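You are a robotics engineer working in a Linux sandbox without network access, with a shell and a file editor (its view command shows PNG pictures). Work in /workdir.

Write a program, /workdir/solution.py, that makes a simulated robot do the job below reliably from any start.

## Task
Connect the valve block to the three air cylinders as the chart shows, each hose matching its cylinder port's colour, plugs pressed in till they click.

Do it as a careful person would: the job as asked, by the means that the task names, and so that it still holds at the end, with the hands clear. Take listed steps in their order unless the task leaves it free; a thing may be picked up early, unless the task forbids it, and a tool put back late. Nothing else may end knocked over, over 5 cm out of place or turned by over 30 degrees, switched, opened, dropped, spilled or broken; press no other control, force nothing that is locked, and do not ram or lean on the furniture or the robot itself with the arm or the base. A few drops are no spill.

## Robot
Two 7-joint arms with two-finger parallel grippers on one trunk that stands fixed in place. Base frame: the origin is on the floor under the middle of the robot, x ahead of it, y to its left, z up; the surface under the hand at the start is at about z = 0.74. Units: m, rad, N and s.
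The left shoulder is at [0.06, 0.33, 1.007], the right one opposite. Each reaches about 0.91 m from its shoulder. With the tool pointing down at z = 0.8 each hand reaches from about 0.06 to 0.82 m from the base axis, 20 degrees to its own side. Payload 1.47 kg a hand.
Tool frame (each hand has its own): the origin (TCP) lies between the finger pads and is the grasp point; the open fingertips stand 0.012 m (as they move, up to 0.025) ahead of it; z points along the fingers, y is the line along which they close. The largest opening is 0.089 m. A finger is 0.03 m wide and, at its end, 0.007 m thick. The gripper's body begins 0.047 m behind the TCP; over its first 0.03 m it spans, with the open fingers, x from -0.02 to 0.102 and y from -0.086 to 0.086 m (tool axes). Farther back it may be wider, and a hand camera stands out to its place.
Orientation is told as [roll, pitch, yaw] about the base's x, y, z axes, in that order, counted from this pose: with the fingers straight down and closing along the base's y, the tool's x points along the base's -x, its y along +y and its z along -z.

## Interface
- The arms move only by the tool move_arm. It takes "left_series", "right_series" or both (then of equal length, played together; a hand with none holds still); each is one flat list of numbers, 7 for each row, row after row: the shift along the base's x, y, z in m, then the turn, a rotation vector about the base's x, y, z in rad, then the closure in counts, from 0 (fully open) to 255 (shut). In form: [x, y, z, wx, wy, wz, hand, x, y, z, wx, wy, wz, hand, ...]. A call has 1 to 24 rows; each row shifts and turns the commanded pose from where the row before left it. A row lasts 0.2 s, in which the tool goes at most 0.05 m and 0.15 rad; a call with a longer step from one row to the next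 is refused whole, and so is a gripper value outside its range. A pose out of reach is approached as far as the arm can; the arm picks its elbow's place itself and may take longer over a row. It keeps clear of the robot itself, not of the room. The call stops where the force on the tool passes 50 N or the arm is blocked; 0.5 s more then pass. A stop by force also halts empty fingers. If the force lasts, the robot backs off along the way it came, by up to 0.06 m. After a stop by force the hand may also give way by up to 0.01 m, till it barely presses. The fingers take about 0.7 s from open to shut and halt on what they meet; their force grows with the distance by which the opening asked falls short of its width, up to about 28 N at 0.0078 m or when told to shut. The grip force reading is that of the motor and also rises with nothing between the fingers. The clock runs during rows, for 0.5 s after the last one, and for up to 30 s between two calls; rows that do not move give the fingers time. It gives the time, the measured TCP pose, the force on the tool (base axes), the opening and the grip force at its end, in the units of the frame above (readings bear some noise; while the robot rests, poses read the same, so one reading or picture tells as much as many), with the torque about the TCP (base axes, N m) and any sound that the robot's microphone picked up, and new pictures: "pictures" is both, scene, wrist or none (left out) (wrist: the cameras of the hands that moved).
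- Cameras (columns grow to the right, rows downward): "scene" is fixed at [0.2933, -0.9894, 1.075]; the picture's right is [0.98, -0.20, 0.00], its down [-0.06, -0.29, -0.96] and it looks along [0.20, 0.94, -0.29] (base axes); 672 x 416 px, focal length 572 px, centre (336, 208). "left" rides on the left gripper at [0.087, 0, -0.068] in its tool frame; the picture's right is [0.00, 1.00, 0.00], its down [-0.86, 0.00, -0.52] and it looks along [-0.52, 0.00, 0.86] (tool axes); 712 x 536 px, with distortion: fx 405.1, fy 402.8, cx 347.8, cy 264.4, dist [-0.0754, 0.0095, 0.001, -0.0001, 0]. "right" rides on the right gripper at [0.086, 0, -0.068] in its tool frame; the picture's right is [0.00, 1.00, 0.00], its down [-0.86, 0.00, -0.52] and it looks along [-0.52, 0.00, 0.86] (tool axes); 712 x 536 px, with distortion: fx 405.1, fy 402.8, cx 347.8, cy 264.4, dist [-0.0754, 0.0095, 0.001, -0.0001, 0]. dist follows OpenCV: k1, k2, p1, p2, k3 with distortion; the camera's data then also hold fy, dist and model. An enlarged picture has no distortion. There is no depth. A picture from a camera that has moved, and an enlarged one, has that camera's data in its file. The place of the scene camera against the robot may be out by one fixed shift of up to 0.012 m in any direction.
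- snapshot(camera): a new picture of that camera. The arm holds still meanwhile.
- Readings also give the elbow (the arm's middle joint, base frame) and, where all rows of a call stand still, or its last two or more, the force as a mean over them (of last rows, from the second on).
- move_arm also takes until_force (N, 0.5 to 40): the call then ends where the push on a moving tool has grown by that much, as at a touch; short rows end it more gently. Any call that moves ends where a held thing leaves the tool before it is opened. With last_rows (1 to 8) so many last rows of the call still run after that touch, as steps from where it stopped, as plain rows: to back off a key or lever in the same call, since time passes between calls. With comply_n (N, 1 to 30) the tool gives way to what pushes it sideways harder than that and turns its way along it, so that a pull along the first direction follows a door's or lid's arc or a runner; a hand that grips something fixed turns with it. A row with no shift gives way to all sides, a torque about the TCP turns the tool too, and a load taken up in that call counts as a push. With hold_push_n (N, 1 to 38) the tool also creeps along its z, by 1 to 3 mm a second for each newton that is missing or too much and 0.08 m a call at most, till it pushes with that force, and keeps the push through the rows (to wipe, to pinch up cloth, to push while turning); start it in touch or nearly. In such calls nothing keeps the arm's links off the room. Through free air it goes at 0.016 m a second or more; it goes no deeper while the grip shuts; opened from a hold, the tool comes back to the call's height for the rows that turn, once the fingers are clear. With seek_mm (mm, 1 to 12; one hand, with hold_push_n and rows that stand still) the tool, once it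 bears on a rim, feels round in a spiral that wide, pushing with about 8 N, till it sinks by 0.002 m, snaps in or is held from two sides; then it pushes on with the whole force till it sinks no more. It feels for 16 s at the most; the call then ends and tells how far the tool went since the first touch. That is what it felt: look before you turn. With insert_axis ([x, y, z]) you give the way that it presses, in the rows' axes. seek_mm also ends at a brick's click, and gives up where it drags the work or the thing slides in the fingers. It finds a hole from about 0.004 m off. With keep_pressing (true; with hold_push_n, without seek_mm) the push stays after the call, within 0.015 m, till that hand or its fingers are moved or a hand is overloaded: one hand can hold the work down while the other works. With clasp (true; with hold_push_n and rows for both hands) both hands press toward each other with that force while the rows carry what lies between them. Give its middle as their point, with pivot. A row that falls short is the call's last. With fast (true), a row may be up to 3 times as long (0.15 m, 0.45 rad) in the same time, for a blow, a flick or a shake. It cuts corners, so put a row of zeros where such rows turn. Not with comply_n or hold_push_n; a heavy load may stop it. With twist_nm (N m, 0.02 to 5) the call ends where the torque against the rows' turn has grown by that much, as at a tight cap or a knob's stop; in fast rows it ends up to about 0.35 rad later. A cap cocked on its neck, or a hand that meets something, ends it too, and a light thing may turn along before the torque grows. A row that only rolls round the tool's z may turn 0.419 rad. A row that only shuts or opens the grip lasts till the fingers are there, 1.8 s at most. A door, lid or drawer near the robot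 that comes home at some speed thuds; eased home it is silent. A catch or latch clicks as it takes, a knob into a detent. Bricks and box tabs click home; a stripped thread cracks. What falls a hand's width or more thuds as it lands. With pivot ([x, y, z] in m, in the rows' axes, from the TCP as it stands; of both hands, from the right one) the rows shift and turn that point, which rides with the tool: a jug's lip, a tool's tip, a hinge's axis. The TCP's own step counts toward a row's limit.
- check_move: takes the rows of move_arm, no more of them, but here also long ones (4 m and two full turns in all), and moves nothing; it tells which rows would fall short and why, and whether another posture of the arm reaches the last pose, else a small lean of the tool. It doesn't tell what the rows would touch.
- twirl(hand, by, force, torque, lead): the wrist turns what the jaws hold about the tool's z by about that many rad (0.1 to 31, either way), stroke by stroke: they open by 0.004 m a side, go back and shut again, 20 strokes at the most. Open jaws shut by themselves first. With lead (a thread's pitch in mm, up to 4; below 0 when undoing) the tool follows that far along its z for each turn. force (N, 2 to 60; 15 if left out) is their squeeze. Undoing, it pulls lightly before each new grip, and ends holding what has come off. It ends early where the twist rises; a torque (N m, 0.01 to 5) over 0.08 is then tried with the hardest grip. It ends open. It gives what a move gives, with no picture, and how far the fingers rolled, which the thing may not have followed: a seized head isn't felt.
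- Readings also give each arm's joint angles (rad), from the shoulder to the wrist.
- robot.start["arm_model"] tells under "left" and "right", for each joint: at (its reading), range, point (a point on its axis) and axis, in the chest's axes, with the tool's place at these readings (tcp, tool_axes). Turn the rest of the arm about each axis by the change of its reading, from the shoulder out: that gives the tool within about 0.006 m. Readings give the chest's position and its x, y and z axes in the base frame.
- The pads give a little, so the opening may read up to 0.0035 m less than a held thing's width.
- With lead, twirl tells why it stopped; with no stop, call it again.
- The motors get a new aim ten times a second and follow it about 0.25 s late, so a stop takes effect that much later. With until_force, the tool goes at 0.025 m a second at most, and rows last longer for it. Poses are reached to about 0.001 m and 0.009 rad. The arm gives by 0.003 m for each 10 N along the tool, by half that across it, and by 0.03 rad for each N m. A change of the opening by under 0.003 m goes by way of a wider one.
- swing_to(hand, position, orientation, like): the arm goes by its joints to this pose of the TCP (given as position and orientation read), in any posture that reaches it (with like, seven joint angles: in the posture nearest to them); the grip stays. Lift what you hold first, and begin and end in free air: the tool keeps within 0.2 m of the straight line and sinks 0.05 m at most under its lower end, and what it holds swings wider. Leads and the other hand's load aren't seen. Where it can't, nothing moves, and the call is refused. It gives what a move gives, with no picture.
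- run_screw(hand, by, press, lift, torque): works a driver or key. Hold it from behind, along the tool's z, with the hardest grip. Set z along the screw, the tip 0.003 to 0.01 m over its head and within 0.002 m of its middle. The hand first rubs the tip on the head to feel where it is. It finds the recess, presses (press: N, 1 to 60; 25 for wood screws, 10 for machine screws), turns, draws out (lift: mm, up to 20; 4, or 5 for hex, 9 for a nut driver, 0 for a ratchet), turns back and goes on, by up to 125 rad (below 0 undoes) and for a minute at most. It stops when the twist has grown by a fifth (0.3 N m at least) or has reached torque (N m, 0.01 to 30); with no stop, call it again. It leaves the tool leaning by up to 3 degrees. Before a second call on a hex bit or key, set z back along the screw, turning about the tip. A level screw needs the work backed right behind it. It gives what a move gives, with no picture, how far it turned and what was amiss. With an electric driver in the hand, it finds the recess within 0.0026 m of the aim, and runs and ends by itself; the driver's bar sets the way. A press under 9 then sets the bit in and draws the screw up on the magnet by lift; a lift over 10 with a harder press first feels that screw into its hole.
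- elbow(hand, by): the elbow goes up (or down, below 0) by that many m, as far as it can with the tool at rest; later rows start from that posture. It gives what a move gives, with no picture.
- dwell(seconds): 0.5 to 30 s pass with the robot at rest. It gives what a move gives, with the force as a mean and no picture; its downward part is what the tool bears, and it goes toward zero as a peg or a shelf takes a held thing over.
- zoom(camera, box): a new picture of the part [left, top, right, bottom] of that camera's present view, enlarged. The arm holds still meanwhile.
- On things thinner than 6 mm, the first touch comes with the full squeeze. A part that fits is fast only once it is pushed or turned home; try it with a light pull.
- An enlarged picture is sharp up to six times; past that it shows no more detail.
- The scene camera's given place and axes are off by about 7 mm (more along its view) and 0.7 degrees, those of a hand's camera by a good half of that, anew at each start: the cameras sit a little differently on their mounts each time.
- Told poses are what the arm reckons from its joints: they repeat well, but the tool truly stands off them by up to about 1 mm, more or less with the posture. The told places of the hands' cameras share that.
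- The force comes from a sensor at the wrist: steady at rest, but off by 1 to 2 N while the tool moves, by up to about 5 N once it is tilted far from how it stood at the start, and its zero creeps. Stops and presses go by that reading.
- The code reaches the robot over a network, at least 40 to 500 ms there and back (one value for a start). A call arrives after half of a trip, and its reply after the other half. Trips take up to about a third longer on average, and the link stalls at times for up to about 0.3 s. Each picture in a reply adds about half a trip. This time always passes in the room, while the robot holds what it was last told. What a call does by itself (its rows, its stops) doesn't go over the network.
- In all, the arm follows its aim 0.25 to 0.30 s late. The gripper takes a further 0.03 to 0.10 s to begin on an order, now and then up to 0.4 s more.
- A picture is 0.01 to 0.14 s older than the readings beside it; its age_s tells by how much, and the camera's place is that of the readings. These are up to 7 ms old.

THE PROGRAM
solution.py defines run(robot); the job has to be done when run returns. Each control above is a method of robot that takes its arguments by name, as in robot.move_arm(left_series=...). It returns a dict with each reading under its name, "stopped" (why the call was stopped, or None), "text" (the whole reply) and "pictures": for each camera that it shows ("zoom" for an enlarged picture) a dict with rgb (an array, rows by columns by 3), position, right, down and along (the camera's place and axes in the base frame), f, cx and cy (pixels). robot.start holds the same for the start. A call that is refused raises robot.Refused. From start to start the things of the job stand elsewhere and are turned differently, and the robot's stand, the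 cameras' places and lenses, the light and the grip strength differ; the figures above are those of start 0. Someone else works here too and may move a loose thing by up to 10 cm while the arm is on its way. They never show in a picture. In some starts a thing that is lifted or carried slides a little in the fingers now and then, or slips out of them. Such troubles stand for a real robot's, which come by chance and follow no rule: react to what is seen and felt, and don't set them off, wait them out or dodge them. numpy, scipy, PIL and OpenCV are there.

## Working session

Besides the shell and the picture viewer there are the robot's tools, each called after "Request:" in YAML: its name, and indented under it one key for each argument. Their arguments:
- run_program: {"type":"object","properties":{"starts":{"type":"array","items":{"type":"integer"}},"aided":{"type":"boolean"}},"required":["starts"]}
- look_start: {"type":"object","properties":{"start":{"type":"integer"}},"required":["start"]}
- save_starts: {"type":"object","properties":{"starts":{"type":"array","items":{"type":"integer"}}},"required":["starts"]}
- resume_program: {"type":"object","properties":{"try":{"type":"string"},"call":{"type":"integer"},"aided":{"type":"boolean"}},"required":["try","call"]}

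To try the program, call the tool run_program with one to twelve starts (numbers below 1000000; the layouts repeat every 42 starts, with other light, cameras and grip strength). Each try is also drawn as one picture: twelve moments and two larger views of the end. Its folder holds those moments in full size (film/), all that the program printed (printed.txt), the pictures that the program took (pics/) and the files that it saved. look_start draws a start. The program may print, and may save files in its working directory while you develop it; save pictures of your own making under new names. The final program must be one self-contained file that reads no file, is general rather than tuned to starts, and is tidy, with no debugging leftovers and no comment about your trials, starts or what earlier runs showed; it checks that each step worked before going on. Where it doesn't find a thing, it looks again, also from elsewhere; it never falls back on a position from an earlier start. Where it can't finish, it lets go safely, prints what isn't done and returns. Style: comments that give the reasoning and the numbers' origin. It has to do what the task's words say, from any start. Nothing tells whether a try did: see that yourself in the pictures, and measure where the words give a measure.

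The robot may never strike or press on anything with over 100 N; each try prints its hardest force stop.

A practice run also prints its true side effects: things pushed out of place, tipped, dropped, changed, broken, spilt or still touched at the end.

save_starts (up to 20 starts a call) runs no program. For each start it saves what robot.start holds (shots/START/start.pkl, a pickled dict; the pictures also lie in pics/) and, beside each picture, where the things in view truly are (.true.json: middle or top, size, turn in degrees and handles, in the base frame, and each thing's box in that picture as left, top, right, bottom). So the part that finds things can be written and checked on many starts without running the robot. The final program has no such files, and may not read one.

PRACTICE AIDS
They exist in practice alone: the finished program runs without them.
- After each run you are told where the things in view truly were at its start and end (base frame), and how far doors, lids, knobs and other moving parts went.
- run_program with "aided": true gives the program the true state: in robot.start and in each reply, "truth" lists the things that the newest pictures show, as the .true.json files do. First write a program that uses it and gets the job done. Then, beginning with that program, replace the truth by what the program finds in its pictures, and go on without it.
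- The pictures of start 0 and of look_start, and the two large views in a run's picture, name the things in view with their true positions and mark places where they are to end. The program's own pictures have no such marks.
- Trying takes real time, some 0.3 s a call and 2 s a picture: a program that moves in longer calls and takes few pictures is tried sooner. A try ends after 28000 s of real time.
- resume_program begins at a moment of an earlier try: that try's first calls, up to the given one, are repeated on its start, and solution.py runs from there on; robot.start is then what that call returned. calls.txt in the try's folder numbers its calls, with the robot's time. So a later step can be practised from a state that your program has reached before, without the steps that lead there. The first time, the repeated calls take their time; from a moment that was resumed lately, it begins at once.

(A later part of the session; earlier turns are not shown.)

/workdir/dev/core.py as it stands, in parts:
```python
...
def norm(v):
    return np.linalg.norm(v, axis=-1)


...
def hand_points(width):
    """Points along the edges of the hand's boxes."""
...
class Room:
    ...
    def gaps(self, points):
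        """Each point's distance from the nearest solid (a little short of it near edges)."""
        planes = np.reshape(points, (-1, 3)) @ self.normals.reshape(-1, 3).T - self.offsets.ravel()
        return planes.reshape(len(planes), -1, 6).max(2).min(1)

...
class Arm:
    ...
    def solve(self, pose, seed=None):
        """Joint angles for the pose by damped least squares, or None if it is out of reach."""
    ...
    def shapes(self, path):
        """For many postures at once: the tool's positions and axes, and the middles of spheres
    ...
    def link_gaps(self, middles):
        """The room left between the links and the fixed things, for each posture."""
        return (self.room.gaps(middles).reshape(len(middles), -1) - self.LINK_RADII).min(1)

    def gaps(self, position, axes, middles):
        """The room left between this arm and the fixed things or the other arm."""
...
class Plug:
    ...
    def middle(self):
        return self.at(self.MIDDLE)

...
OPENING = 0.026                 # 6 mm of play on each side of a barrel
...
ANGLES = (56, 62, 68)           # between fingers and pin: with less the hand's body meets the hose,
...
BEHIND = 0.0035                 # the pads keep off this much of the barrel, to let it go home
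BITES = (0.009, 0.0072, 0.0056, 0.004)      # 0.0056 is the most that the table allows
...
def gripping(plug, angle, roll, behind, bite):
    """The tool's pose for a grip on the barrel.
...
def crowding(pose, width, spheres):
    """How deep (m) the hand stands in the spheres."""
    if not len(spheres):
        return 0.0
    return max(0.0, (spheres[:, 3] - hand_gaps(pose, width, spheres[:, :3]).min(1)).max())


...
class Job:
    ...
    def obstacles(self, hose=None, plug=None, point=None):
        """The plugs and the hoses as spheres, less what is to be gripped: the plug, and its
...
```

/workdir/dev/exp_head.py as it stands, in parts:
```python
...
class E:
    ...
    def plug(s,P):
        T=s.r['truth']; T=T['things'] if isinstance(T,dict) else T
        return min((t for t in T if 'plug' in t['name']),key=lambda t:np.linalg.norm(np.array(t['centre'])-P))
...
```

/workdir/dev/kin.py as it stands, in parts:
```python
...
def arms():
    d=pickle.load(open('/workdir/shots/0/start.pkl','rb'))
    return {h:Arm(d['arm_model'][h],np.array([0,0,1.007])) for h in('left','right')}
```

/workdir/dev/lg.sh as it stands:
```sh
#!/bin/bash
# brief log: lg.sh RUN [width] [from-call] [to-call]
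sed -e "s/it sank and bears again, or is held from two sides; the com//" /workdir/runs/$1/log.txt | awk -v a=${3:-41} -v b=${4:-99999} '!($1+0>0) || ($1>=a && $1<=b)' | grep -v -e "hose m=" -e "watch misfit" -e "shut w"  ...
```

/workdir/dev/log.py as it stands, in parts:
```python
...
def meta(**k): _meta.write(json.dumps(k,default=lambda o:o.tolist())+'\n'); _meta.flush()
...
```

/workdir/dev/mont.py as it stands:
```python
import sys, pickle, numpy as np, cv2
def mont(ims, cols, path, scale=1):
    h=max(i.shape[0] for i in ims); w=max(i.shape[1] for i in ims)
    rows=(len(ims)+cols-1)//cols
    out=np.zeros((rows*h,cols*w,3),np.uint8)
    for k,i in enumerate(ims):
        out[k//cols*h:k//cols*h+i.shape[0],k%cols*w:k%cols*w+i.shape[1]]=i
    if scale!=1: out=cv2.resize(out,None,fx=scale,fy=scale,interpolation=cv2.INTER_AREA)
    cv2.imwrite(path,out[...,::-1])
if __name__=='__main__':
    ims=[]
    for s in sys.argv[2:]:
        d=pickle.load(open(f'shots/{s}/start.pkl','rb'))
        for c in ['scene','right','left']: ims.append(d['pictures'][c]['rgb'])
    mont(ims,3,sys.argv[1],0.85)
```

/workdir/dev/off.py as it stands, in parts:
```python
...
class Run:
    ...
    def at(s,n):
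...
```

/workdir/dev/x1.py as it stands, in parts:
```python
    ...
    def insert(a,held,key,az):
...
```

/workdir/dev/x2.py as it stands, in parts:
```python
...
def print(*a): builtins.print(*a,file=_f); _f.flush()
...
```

```bash
cd /workdir/dev; for s in 22 24; do echo == $s; ./lg.sh 023_start$s 150 | sed 's/ | .*//' | grep -v -e "felt" -e look| tail -n +2; done; grep -A0 -e PRESS -e measured /workdir/runs/023_start5/log.txt | tail -9 | cut -c1-250; python3 - <<'E'
import sys,glob,json; sys.path.insert(0,'/workdir/dev')
from mont import mont
import cv2
ims=[]
for run,ns in (('023_start5',(100,190)),('023_start7',(102,134)),('023_start11',(107,)),('023_start34',(106,139,230))):
    F={int(f.split('/')[-1].split('_')[0]):f for f in glob.glob(f'/workdir/runs/{run}/pics/*.png')}
    M=[json.loads(l) for l in open(f'/workdir/runs/{run}/meta.jsonl')]; M=[m for m in M if 'n' in m]
    N=sorted(n for n in F if n>0); file={m['n']:F[n] for m,n in zip(M,N)}
    for n in ns:
        m=max((m for m in M if m['tag']=='scene' and m['n']<=n),key=lambda m:m['n']); im=cv2.imread(file[m['n']])[...,::-1].copy(); cv2.putText(im,f"{run[4:]} {m['n']}",(5,25),0,0.9,(255,255,0),2); ims.append(im)
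mont(ims,3,'/workdir/view/a.png',0.9)
E
```

```text
== 22
 42 77.8 [ 8.3 1.2 -5.1 2.6 -6.6 3.4 -0.9 -0.5 0.8 -2.1 -0.6 -0.4 0.3 -2.3]
 42 77.8 [(red, (valve, 1), (red, 0)), (blue, (valve, 2), (blue, 2)), (red, (valve, 5), (red, 1)), (blue, (valve, 0), (blue, 1)), (red, (red, 2), (val
 67 127.7 connect (6, (valve, 1))
 67 127.7 take_plug (right, < [ 0.44 -0.073 0.747] [-1. -0.08 -0. ] 0.94>, angle 56)
 84 201.6 press_in ((valve, 1), 20)
 97 220.5 PRESS right True depth 13.2 off along -0.4 across -0.3 Fend [1.7 1.6 3. ]
 118 254.6 free end [(valve, 1)] [([0.05, -0.16, 0.75], [-0.0, -1.0, -0.2])]
 118 254.6 connect (1, (red, 0))
 118 254.6 take_plug (right, < [ 0.576 -0.061 0.75 ] [-0.03 -0.97 -0.24] 0.75>, angle 56)
 130 309.1 press_in ((red, 0), 40)
 147 335.5 PRESS right True depth 14.4 off along -0.8 across -0.1 Fend [4.9 4.4 4.8]
 153 347.7 connect (6, (valve, 2))
 153 347.7 take_plug (left, < [0.637 0.352 0.747] [-0.94 -0.35 0. ] 0.89>, angle 62)
 172 413.4 press_in ((valve, 2), 10)
 180 427.0 PRESS left False depth 2.5 off along -1.1 across 1.3 Fend [ 1.2 -1.3 0.9]
 194 442.2 PRESS left True depth 15.5 off along -1.9 across 1.4 Fend [ 3.9 -3. -2.9]
 213 473.1 free end [(valve, 2)] [([0.15, 0.19, 0.76], [-0.1, 0.8, -0.6])]
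 213 473.1 connect (1, (blue, 2))
 213 473.1 take_plug (left, < [0.674 0.285 0.758] [-0.07 0.82 -0.56] 1.19>, angle 56)
 220 500.5 TROUBLE the fingers did not close on the barrel
 238 538.9 free end [(valve, 2)] [([0.15, 0.22, 0.75], [-0.0, 0.9, -0.4])]
 238 538.9 connect (1, (blue, 2))
 238 538.9 take_plug (left, < [0.682 0.315 0.754] [-0. 0.91 -0.41] 1.23>, angle 62)
 257 614.3 press_in ((blue, 2), -20)
 265 630.5 PRESS left False depth 1.0 off along -1.3 across -0.4 Fend [ 0.8 -0.4 2.7]
 280 647.0 PRESS left True depth 14.8 off along -0.7 across 1.6 Fend [ 3.8 -1.8 2.1]
 286 658.9 ENOUGH real 971 s
== 24
 72 118.1 STOP swing_to stopped (left hand): the arm was blocked (forearm on something outside); the commanded pose is now the measured one [] [0.6, 0
 72 118.1 travel: the left arm was stopped on its way [-0.11 0.3 1.07] to [-0.2 0.28 1.14]
 72 118.1 shift (blue, < [0.35 0.095 0.748] [-0.99 0.12 -0.11] 1.13>, 0.2)
 73 128.1 EARLY [0.331 0.24 1.072] for [ 0.459 -0.006 0.856]
 73 128.1 STOP swing_to stopped (left hand): the arm was blocked; the commanded pose is now the measured one [] [0.1, 0.5, -0.1]
 73 128.1 travel: the left arm was stopped on its way [-0.1 0.29 1.07] to [0.03 0.05 0.86]
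 73 128.1 TROUBLE the left arm was stopped on its way
 92 160.2 travel: the left arm was stopped on its way [-0.11 -0.06 0.87] to [-0.13 -0.07 0.86]
 94 163.1 shift (blue, < [0.35 0.094 0.749] [-0.98 0.11 -0.18] 0.95>, 0.2)
 100 187.4 lay_down (left)
 111 228.0 laid [0.6097 0.3883 0.8213]
 112 228.0 connect (6, (valve, 1))
 112 228.0 take_plug (right, < [ 0.373 -0.292 0.748] [-0.96 0.26 -0.09] 0.74>, angle 56)
 129 287.1 press_in ((valve, 1), 10)
 143 306.1 PRESS right True depth 13.0 off along -1.6 across -1.5 Fend [ 1.7 3. -0.4]
 163 342.6 free end [(valve, 1)] [([0.1, -0.19, 0.75], [0.1, -0.9, -0.4])]
 163 342.6 connect (1, (red, 0))
 163 342.6 take_plug (right, < [ 0.524 -0.246 0.754] [ 0.14 -0.91 -0.39] 0.67>, angle 56)
 178 402.9 press_in ((red, 0), 40)
 191 423.2 PRESS right True depth 15.0 off along -0.6 across -0.9 Fend [1.6 1.3 3.4]
 216 473.3 EARLY [0.403 0.224 1.16 ] for [0.266 0.279 1.074]
 216 473.3 STOP swing_to stopped (left hand): the arm was blocked (forearm on something outside); the commanded pose is now the measured one [] [0.9, 
 216 473.3 travel: the left arm was stopped on its way [-0.03 0.28 1.16] to [-0.16 0.33 1.07]
 216 473.3 connect (6, (valve, 2))
 216 473.3 take_plug (left, < [0.377 0.179 0.747] [-1. 0.05 -0. ] 0.88>, angle 56)
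 236 546.8 press_in ((valve, 2), 10)
 252 566.1 PRESS left False depth 17.4 off along -2.9 across -0.3 Fend [ 5.5 -6.9 -3.6]
 264 578.2 PRESS left False depth 16.1 off along -4.7 across 0.9 Fend [ 4.4 -6.6 0.1]
 282 594.8 PRESS left False depth 13.5 off along -2.9 across -0.1 Fend [ 4.6 -7.9 -4.4]
 290 603.2 PRESS left True depth 10.1 off along -0.9 across 0.9 Fend [ 4.3 -5.3 0.2]
 296 612.0 ENOUGH real 996 s
 283  702.4        PRESS right False depth -0.1 off along -0.2 across 0.2 Fend [1.1 0.1 1.3] | 1/4 1/8 1/1
--
 287  705.3        measured d [ 3.1  0.  -5.1] dpitch 15.9  err [-5.7 -2.5  5.2] tilt 4/16
--
 291  711.2        measured d [-5.6  0.   2.8] dpitch -4.6  err [-5.7 -2.1  0.7] tilt 21/5
--
 301  728.0        measured d [0. 0. 0.] dpitch 0.0 BLIND err [-5.7 -1.5  0.9] tilt 16/0
 313  742.2        PRESS right False depth 11.8 off along 11.7 across 0.5 Fend [8.9 5.2 0.3] | 3/1 4/4 6/6 7/10 8/11 9/14 10/15 12/19 13/20 14/24 14/0
 325  756.7        PRESS right False depth 17.2 off along -10.4 across -5.2 Fend [1.2 1.2 2.9] | 4/0 6/2 6/7 6/12 6/17 7/22 7/25 6/3
```

View /workdir/view/a.png

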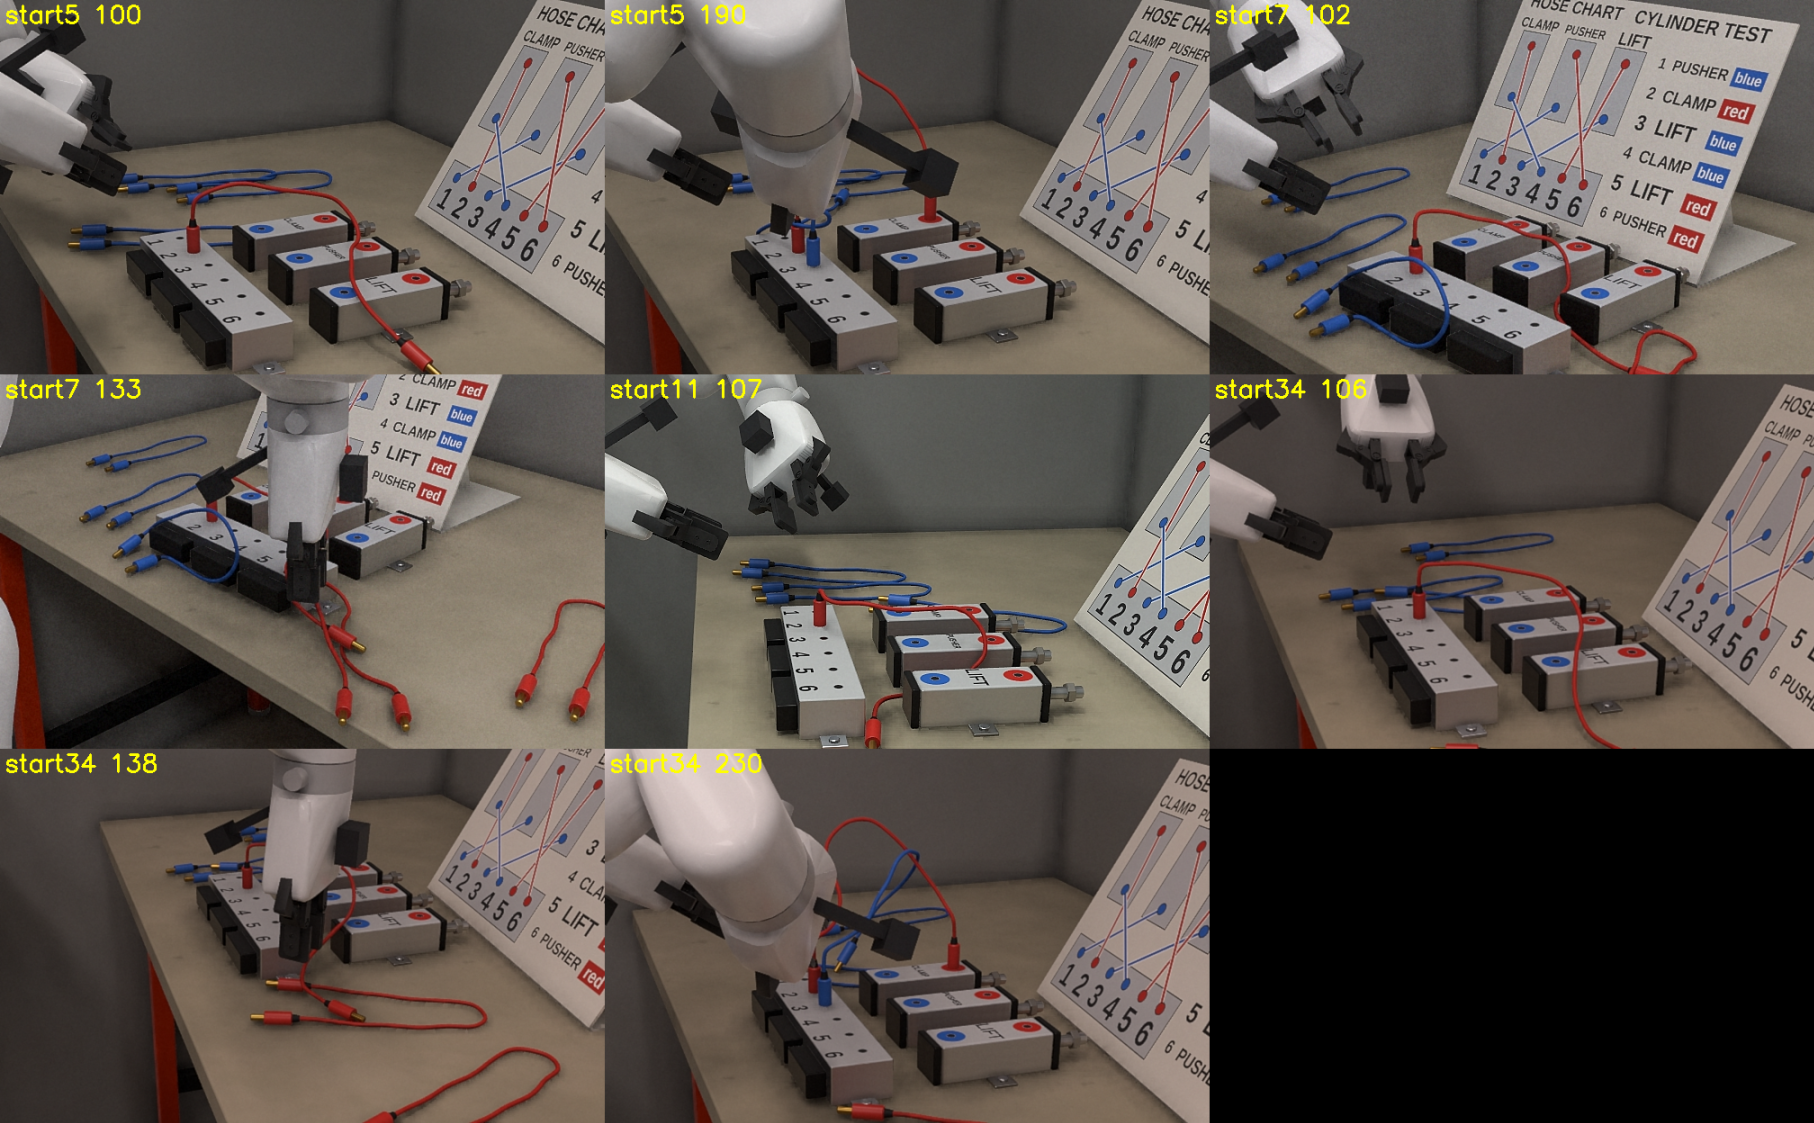

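```bash
cd /workdir/dev; export OMP_NUM_THREADS=1; cat > t33.py <<'E'
"why grips on free ends are ruled out"
from off import *
def why(arm,plug,angles,behind,bites,solid,soft,opening=OPENING):
    solid,soft=(s[norm(s[:,:3]-plug.tip)<0.3] for s in (solid,soft)); both=np.concatenate([solid,soft]); best=0; O=hand_points(opening)
    for angle,roll,bite in itertools.product(angles,range(-180,180,15),bites):
        pose=position,axes=gripping(plug,angle,roll,behind,bite)
        if axes[2,2]>=-0.45: continue
        if arm.room.gaps(position+O@axes.T).min()<=0.001: continue
        best=max(best,1); above=[(position+h*Z,axes) for h in(0,.012,.025,.05)]
        if any(crowding(p,opening,solid)>0.001 for p in above): continue
        best=max(best,2)
        if any(arm.room.gaps(p+O@axes.T).min()<0.001 for p,_ in above[1:]): continue
        best=max(best,3)
        local=np.abs((both[:,:3]-position)@axes-(0,0,0.004))-(.015,opening/2,.021)
        if (both[:,3]-local.max(1)).max(initial=0)>0.001: continue
        best=max(best,4); j=arm.solve(pose); high=None if j is None else arm.solve(above[-1],j)
        if high is None: continue
        best=max(best,5)
        if arm.link_gaps(arm.shapes([j,high])[2]).min()<0.005: continue
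        return 'ok'
    return ['room','solid','lift','between','reach','links'][best]
for run in sys.argv[1:]:
    R=Run(run); last=None
    for l in R.looks:
        if l['upto']>700: break
        job=R.at(l['upto'])
        for h in job.hoses[l['look']]:
            if len(h.ports)==1 and len(h.plugs)==2:
                p=next(p for p in h.plugs if not p.port)
                if last is not None and norm(last-p.tip)<0.01: continue
                last=p.tip; arm=job.arms[p.colour]; ob=job.obstacles(h,p,p.at(.04))
                r=why(arm,p,ANGLES,BEHIND,BITES,*ob)
                if r!='ok': r=' '.join([r,'| behind:',why(arm,p,ANGLES,0.009,BITES,*ob),'bite:',why(arm,p,ANGLES,BEHIND,(0.002,),*ob),'narrow:',why(arm,p,ANGLES,BEHIND,BITES,*ob,0.02),'steep:',why(arm,p,(76,84),BEHIND,BITES,*ob),'other:',why(arm.other,p,ANGLES,BEHIND,BITES,*ob)])
                print(run[:3],run[9:],l['upto'],h.ports[0][0][0]+str(h.ports[0][1]),np.round(job.room.local(p.middle()),2).tolist(),np.round(p.way,1).tolist(),r,flush=True)
E
(python3 t33.py $(cd ../runs; ls -d 023_* 017_*) > /tmp/a1.txt 2>&1 &  python3 t33.py $(cd ../runs; ls -d 022_*) > /tmp/a2.txt 2>&1; wait); cat /tmp/a1.txt /tmp/a2.txt | grep -c " ok$"; cat /tmp/a1.txt /tmp/a2.txt | grep "|"; cat /tmp/a1.txt /tmp/a2.txt | grep -v "|" | grep -v " ok$" | head
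```

```text
69
017 0 98 v1 [0.01, -0.17, 0.75] [-0.5, -0.9, -0.0] room | behind: room bite: room narrow: room steep: room other: room
017 0 117 v1 [0.05, -0.06, 0.76] [-0.6, -0.6, -0.5] room | behind: ok bite: room narrow: room steep: room other: room
017 15 340 v2 [0.09, 0.28, 0.75] [0.3, 0.9, -0.2] between | behind: between bite: ok narrow: between steep: between other: between
017 21 320 v5 [0.05, -0.1, 0.76] [-0.6, -0.0, -0.8] between | behind: room bite: between narrow: between steep: room other: between
017 3 536 v2 [0.08, -0.03, 0.77] [-0.2, 0.0, -1.0] room | behind: room bite: room narrow: room steep: room other: room
017 9 465 r2 [0.11, -0.22, 0.75] [-0.6, -0.8, -0.0] reach | behind: reach bite: reach narrow: reach steep: ok other: reach
017 9 489 r2 [0.16, -0.3, 0.75] [-0.2, -1.0, -0.0] reach | behind: reach bite: reach narrow: reach steep: ok other: reach
017 9 512 r2 [0.14, -0.27, 0.75] [-0.4, -0.9, -0.0] reach | behind: reach bite: reach narrow: reach steep: ok other: reach
023 11 125 v1 [0.03, -0.14, 0.75] [-0.2, -0.9, -0.3] room | behind: room bite: room narrow: room steep: room other: room
023 7 118 v1 [0.05, -0.2, 0.75] [0.2, -1.0, -0.1] between | behind: between bite: between narrow: between steep: between other: between
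023 7 149 v1 [-0.05, -0.2, 0.75] [0.2, -0.9, -0.3] between | behind: between bite: ok narrow: between steep: between other: between
022 3 120 v1 [0.02, -0.14, 0.75] [-0.5, -0.9, -0.1] room | behind: room bite: room narrow: room steep: room other: room
022 34 606 v5 [-0.05, -0.17, 0.75] [-0.9, -0.4, -0.3] between | behind: between bite: ok narrow: between steep: between other: between
022 34 633 v5 [-0.02, -0.15, 0.75] [-0.9, -0.4, -0.3] between | behind: between bite: between narrow: between steep: between other: between
022 7 129 v1 [0.05, -0.03, 0.75] [-0.4, -0.9, -0.1] room | behind: room bite: room narrow: room steep: room other: room
022 7 679 r2 [0.14, -0.26, 0.75] [-0.7, -0.7, -0.0] reach | behind: reach bite: reach narrow: reach steep: ok other: reach
```

```bash
cd /workdir/dev; wc -l p/*.py; cat p/a_head.py p/b_view.py p/c_room.py
```

```text
    72 p/a_head.py
   125 p/b_view.py
   138 p/c_room.py
   339 p/d_arm.py
   189 p/e_survey.py
   316 p/f_plugs.py
   159 p/g_plan.py
   594 p/h_job.py
  1932 total
"""Connect the valve block to the three air cylinders as the chart shows."""
import collections
import itertools
import re

import cv2
import numpy as np
from scipy import ndimage
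from scipy.optimize import least_squares
from scipy.spatial.transform import Rotation

X, Y, Z = np.eye(3)
DOWN = np.diag([-1.0, 1.0, -1.0])   # the tool's axes at orientation [0, 0, 0]
COLOURS = ("red", "blue")
NO_SPHERES = np.zeros((0, 4))       # spheres are rows of middle and radius

# Sizes in m, measured by triangulation in the hand cameras' pictures.
TABLE = 0.74                        # from the task
PORT_Z = TABLE + 0.040              # the tops of the valve block and of the cylinders
HOLE_R, RING_R = 0.004, 0.01375     # a port's hole, the coloured ring round a cylinder's port
PIN_R, PIN_L = 0.0035, 0.014        # a plug, from its tip backward: brass pin,
BARREL_R, BARREL_L = 0.007, 0.028   # coloured barrel
SLEEVE_L = 0.008                    # and black sleeve
HOSE_R, HOSE_L = 0.00225, 0.40       # the hose between two sleeves

# The ports in the fixture's frame: origin in the middle of the valve block's row of holes,
# x toward the cylinders, y to the left. Valve ports and cylinders are counted from the left.
PORTS = {("valve", k): (0.0, 0.105 - 0.042 * k) for k in range(6)}
PORTS.update({(colour, k): (x, 0.095 - 0.095 * k)
              for colour, x in (("blue", 0.092), ("red", 0.172)) for k in range(3)})


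class Trouble(Exception):
    """A step did not work; the caller looks again and tries anew."""


class Refusal(Trouble):
    """A move was not made because there is no way for it."""


def unit(v):
    v = np.asarray(v, float)
    return v / np.maximum(np.linalg.norm(v, axis=-1, keepdims=True), 1e-12)


def norm(v):
    return np.linalg.norm(v, axis=-1)


def turn(vector):
    """The rotation matrix of a rotation vector."""
    return cv2.Rodrigues(np.asarray(vector, float))[0]


def about(axis, degrees):
    return turn(np.asarray(axis, float) * np.radians(degrees))


def turn_between(first, second):
    """The rotation vector that turns the first set of axes into the second."""
    return Rotation.from_matrix(second @ first.T).as_rotvec()


def leaning(azimuth, lean):
    """Tool axes: fingers leaning from straight down toward the azimuth, camera on that side."""
    return about(Z, azimuth) @ about(Y, -lean) @ about(Z, 180) @ DOWN


def corrected(pose, screws, zeros):
    """Where a pose on an arm's last link truly is if the joints' zeros are off by that much."""
    spin, shift = (zeros @ screws).reshape(2, 3)
    return pose[0] + np.cross(spin, pose[0]) + shift, turn(spin) @ pose[1]


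# ---------------------------------------------------------------- pictures

class View:
    """A hand camera's picture, freed of distortion, with maps of its colours."""

    def __init__(self, picture, camera, tool_axes, screws, hands):
        self.camera, self.tool_axes, self.screws, self.hands = camera, tool_axes, screws, hands
        self.fields, self.screen = {}, None
        self.told = (np.array(picture["position"], float),
                     np.array([picture["right"], picture["down"], picture["along"]], float).T)
        self.lens = np.array([[picture["f"], 0, picture["cx"]],
                              [0, picture.get("fy", picture["f"]), picture["cy"]], [0, 0, 1.0]])
        self.f = picture["f"]
        rgb = np.ascontiguousarray(picture["rgb"])
        if picture.get("dist") is not None:
            rgb = cv2.undistort(rgb, self.lens, np.array(picture["dist"], float))
        self.aim()
        self.paint(cv2.GaussianBlur(rgb.astype(np.float32), (0, 0), 0.6))

    def aim(self):
        """Correct the camera's told place by what is known of its errors."""
        shift, spin, zeros, rise = np.split(self.camera.error, [3, 6, 13])
        mounted = (self.told[0] + self.tool_axes @ shift + rise * Z,
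                   turn(self.tool_axes @ spin) @ self.told[1])
        self.position, self.axes = corrected(mounted, self.screws, zeros)
        self.matrix = self.lens @ self.axes.T

    def paint(self, rgb):
        """Maps that are about 1 on a colour, 0.5 on its edge and 0 on the table.

        They use the logarithms of red and blue over green, less those of the table, which
        cancels brightness and colour cast. Red lies near (1.2, 0), blue near (-0.7, 0.75),
        brass near (0.15, -0.9) and white near (-0.1, 0.2)."""
        logs = np.log(rgb + 6)
        red, blue = logs[..., 0] - logs[..., 1], logs[..., 2] - logs[..., 1]
        if self.camera.cast is None:        # a camera's first picture shows mostly table
            self.camera.cast = np.median(red[:300]), np.median(blue[:300])
        red, blue = red - self.camera.cast[0], blue - self.camera.cast[1]
        self.light = rgb.max(2)
        maps = {"red": np.minimum(red / 0.8, 1.5 + blue / 0.7),
                "blue": np.minimum((blue - red) / 1.16, blue / 0.6),
                "brass": np.minimum(-blue / 0.66, 1.7 - red / 0.4)}
        maps["dark"] = 1.6 - 2.2 * self.light / (0.7 * np.median(self.light))
        self.maps = {name: np.clip(m, 0, 1).astype(np.float32) for name, m in maps.items()}

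    def project(self, points):
        """Pixels (column, row) of points in the base frame, and their depths."""
        seen = (points - self.position) @ self.matrix.T
        depth = np.maximum(seen[..., 2], 1e-3)
        return seen[..., :2] / depth[..., None], depth

    def rays(self, pixels):
        pixels = np.asarray(pixels, float)
        ones = np.ones(pixels.shape[:-1] + (1,))
        return unit(np.concatenate([pixels, ones], -1) @ np.linalg.inv(self.matrix).T)

    def at_height(self, pixels, z):
        rays = self.rays(pixels)
        return self.position + rays * ((z - self.position[2]) / rays[..., 2])[..., None]

    def sample(self, image, points, outside=0.0):
        pixels = self.project(points)[0]
        return ndimage.map_coordinates(image, [pixels[..., 1], pixels[..., 0]], order=1,
                                       cval=outside)

    def shade(self, room):
        """Note, for every second pixel, the depth at which a fixed thing or a hand is met."""
        rows, columns = self.light.shape
        rays = self.rays(np.indices((columns // 2 + 1, rows // 2 + 1)).T * 2)
        self.screen = room.reach(self.position, rays, self.hands) * (rays @ self.axes[:, 2])
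        return self

    def inside(self, name, points):
        """How deep (m) the points appear inside that colour: below 0 outside, NaN if hidden."""
        if name not in self.fields:         # at twice the resolution, for fractions of a pixel
            mask = (cv2.resize(self.maps[name], None, fx=2, fy=2) > 0.5).astype(np.uint8)
            inner, outer = (cv2.distanceTransform(m, cv2.DIST_L2, 5) for m in (mask, 1 - mask))
            self.fields[name] = np.where(mask, inner - 0.5, 0.5 - np.minimum(outer, 1e4)) / 2
        pixels, depth = self.project(points)
        framed = np.clip(pixels, 4, np.array(self.light.shape[::-1]) - 5)
        column, row = np.moveaxis((2 * framed + 1).astype(int), -1, 0)
        seen = (framed == pixels).all(-1) & (depth < self.screen[row // 4, column // 4] + 0.004)
        return np.where(seen, self.fields[name][row, column] * depth / self.f, np.nan)

    def flat(self, image, corner, column_step, row_step, size):
        """The image as it lies on a plane, given by a corner and the steps of one pixel."""
        warp = self.matrix @ np.array([column_step, row_step, corner - self.position]).T
        return cv2.warpPerspective(image, warp, size, flags=cv2.INTER_LINEAR | cv2.WARP_INVERSE_MAP)


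class Camera:
    """What is learnt about one hand's camera during the job."""

    PLACE = np.array([0.087, 0, -0.068])    # in the tool frame, from the task
    SLANT = 31.0                            # degrees between its view and the tool's z
    LIFT = 11.0                             # aim this far above the middle, clear of the fingers

    def __init__(self):
        # Its mount's shift and turn in the tool's axes, the zeros of the arm's seven joints, and
        # an error in height that the camera's told place has and the tool's has not.
        self.error, self.cast = np.zeros(14), None

    @classmethod
    def pose(cls, eye, target, azimuth):
        """The tool's pose that shows the target from the eye, picture's top toward the azimuth."""
        along = unit(target - eye)
        tilt = turn(unit(np.cross(-Z, along)) * np.arccos(-along[2]))
        axes = tilt @ leaning(azimuth, cls.SLANT - cls.LIFT)
        return eye - axes @ cls.PLACE, axes

    @classmethod
    def slopes(cls, pose, points):
        """How far to the right and down the points lie per m of depth, and their depths."""
        x, y, z = (((points - pose[0]) @ pose[1] - cls.PLACE) @ about(Y, -cls.SLANT)).T
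        z = np.maximum(z, 0.02)
        return y / z, -x / z, z

    @classmethod
    def shows(cls, pose, points):
        """Whether the points lie in the picture and outside the wedge that the fingers fill."""
        right, down, _ = cls.slopes(pose, points)
        return (np.abs(right) < 0.78) & (np.abs(down) < 0.58) & (
            (down < 0.05) | (np.abs(right) > 0.23 + 0.8 * down))


# ---------------------------------------------------------------- what the hands may not hit

def hand_boxes(width):
    """The hand as boxes (low corner, high corner) in the tool frame, at a small opening.

    The fingers come first. Their sizes are the task's; the rest was measured in pictures of
    one hand taken by the other."""
    w = width / 2
    finger = [(-.015, .015, w, w + .007, -.017, .025),          # pad
              (-.008, .008, w, w + .0135, -.020, .016),         # its backing
              (-.015, .015, w, w + .020, -.050, -.016),         # links
              (-.007, .007, w, w + .051, -.075, -.035)]         # knuckle
    boxes = [b for f in finger for b in (f, f[:2] + (-f[3], -f[2]) + f[4:])]
    boxes += [(-.030, .030, -.052, .052, -.100, -.047),         # body
              (-.037, .037, -.052, .052, -.190, -.100),
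              (-.056, -.030, -.016, .016, -.122, -.082),        # block on its back
              (.072, .107, -.013, .013, -.101, -.066),          # camera
              (.035, .080, -.006, .006, -.130, -.087)]          # and its stalk
    return np.array(boxes).reshape(-1, 3, 2).transpose(0, 2, 1)


def hand_points(width):
    """Points along the edges of the hand's boxes."""
    points = []
    for low, high in hand_boxes(width):
        counts = np.ceil((high - low) / 0.012).astype(int)
        index = np.indices(counts + 1).reshape(3, -1).T
        on_edge = ((index == 0) | (index == counts)).sum(1) >= 2
        points.append(low + index[on_edge] / counts * (high - low))
    return np.concatenate(points)


def hand_gaps(pose, width, points):
    """Distances from points (rows) to the hand's boxes (columns), below 0 inside."""
    local = ((np.reshape(points, (-1, 3)) - pose[0]) @ pose[1])[:, None]
    boxes = hand_boxes(width)
    out = np.maximum(boxes[:, 0] - local, local - boxes[:, 1])
    return norm(np.maximum(out, 0)) + np.minimum(out.max(2), 0)


HAND_RADII = np.array([.03, .06, .055, .025])


def hand_spheres(position, axes):
    """The fingers, the body (twice) and the camera as spheres (HAND_RADII), for many poses."""
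    middles = np.array([(0, 0, 0), (0, 0, -.07), (0, 0, -.13), (.087, 0, -.085)])
    return position[:, None] + middles @ axes.transpose(0, 2, 1)


def box_planes(low, high, origin, axes):
    """The outward normals and the offsets of a box's six faces."""
    normals = np.concatenate([axes.T, -axes.T])
    return normals, normals @ origin + np.concatenate([high, -np.array(low)])


class Room:
    """The fixed things, each as a solid bounded by six planes."""

    def __init__(self):
        self.hoses = np.zeros((0, 3))       # points on the hoses that stand up from the table
        self.posts = np.zeros((0, 3))       # the tops of the plugs that stand in ports
        self.clear()

    def clear(self):
        self.normals, self.offsets = np.zeros((0, 6, 3)), np.zeros((0, 6))
        self.origin, self.axes, self.ports = np.zeros(3), np.eye(3), {}
        self.add_box((0.2, -2, 0), (2, 2, TABLE))

    def add(self, normals, offsets):
        self.normals = np.concatenate([self.normals, [normals]])
        self.offsets = np.concatenate([self.offsets, [offsets]])

    def add_box(self, low, high):
        self.add(*box_planes(low, high, self.origin, self.axes))

    def add_fixture(self, x, y, yaw):
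        """Valve block, cylinders and what stands round the table, measured from the valve row."""
        self.origin, self.axes = np.array([x, y, 0.0]), turn(yaw * Z)
        self.ports = {key: self.place(x, y, PORT_Z) for key, (x, y) in PORTS.items()}
        self.add_box((-.033, -.126, 0), (.024, .126, PORT_Z))
        self.add_box((-.058, -.112, 0), (0, .112, PORT_Z - .004))        # solenoids
        self.add_box((-.018, -.151, 0), (.010, .151, TABLE + .005))      # screw tabs
        for y in (-.095, 0, .095):
            self.add_box((.062, y - .024, 0), (.197, y + .024, PORT_Z + .001))
            self.add_box((.190, y - .010, 0), (.240, y + .010, PORT_Z - .010))   # piston rod
        self.add_box((.112, -.143, 0), (.146, .143, TABLE + .005))
        self.add_box((-2, .600, 0), (2, 2, 3))                           # walls
        self.add_box((.555, -2, 0), (2, 2, 3))
        self.add_box((-2, .535, 1.05), (2, 2, 3))        # a margin for the elbow's wide housing
        self.add_box((-.135, -2, 0), (2, -.720, 1.0))                    # things on the next table

    def add_chart(self, corner, axes, width, height):
        """The leaning board with all that is behind it; axes: along, up and out of its face."""
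        along, up, out = axes.T
        back, top = -unit(out * [1, 1, 0]), corner + height * up
        normals = np.array([out, along, -along, Z, back, -back])
        points = [corner, corner + width * along, corner, top, top + 0.05 * back, corner]
        self.add(normals, np.sum(normals * points, 1) + 0.005)

    def place(self, x, y, z):
        return self.origin + self.axes @ (x, y, z)

    def local(self, points):
        return (points - self.origin) @ self.axes

    def gaps(self, points):
        """Each point's distance from the nearest solid (a little short of it near edges)."""
        planes = np.reshape(points, (-1, 3)) @ self.normals.reshape(-1, 3).T - self.offsets.ravel()
        return planes.reshape(len(planes), -1, 6).max(2).min(1)

    def reach(self, eye, rays, hands=()):
        """How far each ray runs from the eye before it meets one of the hands, which are given
        as (pose, opening), or a solid other than the table."""
        solids = list(zip(self.normals[1:], self.offsets[1:]))
        for pose, width in hands:
            solids += [box_planes(low - 0.001, high + 0.001, *pose) for low, high in hand_boxes(width)]
        flat = rays.reshape(-1, 3).T.astype(np.float32)
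        reach = np.full(flat.shape[1], 9, np.float32)
        for normals, offsets in solids:
            slope = normals.astype(np.float32) @ flat + np.float32(1e-9)
            meets = (offsets - normals @ eye).astype(np.float32)[:, None] / slope
            enter = np.where(slope < 0, meets, -9).max(0)
            leave = np.where(slope > 0, meets, 9).min(0)
            reach = np.where((0 < enter) & (enter < leave), np.minimum(reach, enter), reach)
        return reach.reshape(rays.shape[:-1])

    def brushing(self, position, axes, middles):
        """For each of many poses, a cost per metre of way for brushing through standing hoses.

        These sway and are not always seen, so all the space that they may fill counts too."""
        spheres = np.concatenate([hand_spheres(position, axes), middles[:, -3:]], 1)
        radii = np.append(HAND_RADII, [.06, .05, .05])
        near = radii + 0.02 - norm(spheres[:, :, None] - self.hoses).min(2, initial=9)
        out = np.abs(self.local(spheres) - (.08, 0, .86)) - (.11, .19, .125)
        within = radii - norm(np.maximum(out, 0)) - np.minimum(out.max(2), 0)
        return 200 * np.maximum(near, 0).max(1) + 150 * np.maximum(within, 0).max(1) * any(self.posts.flat)
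```

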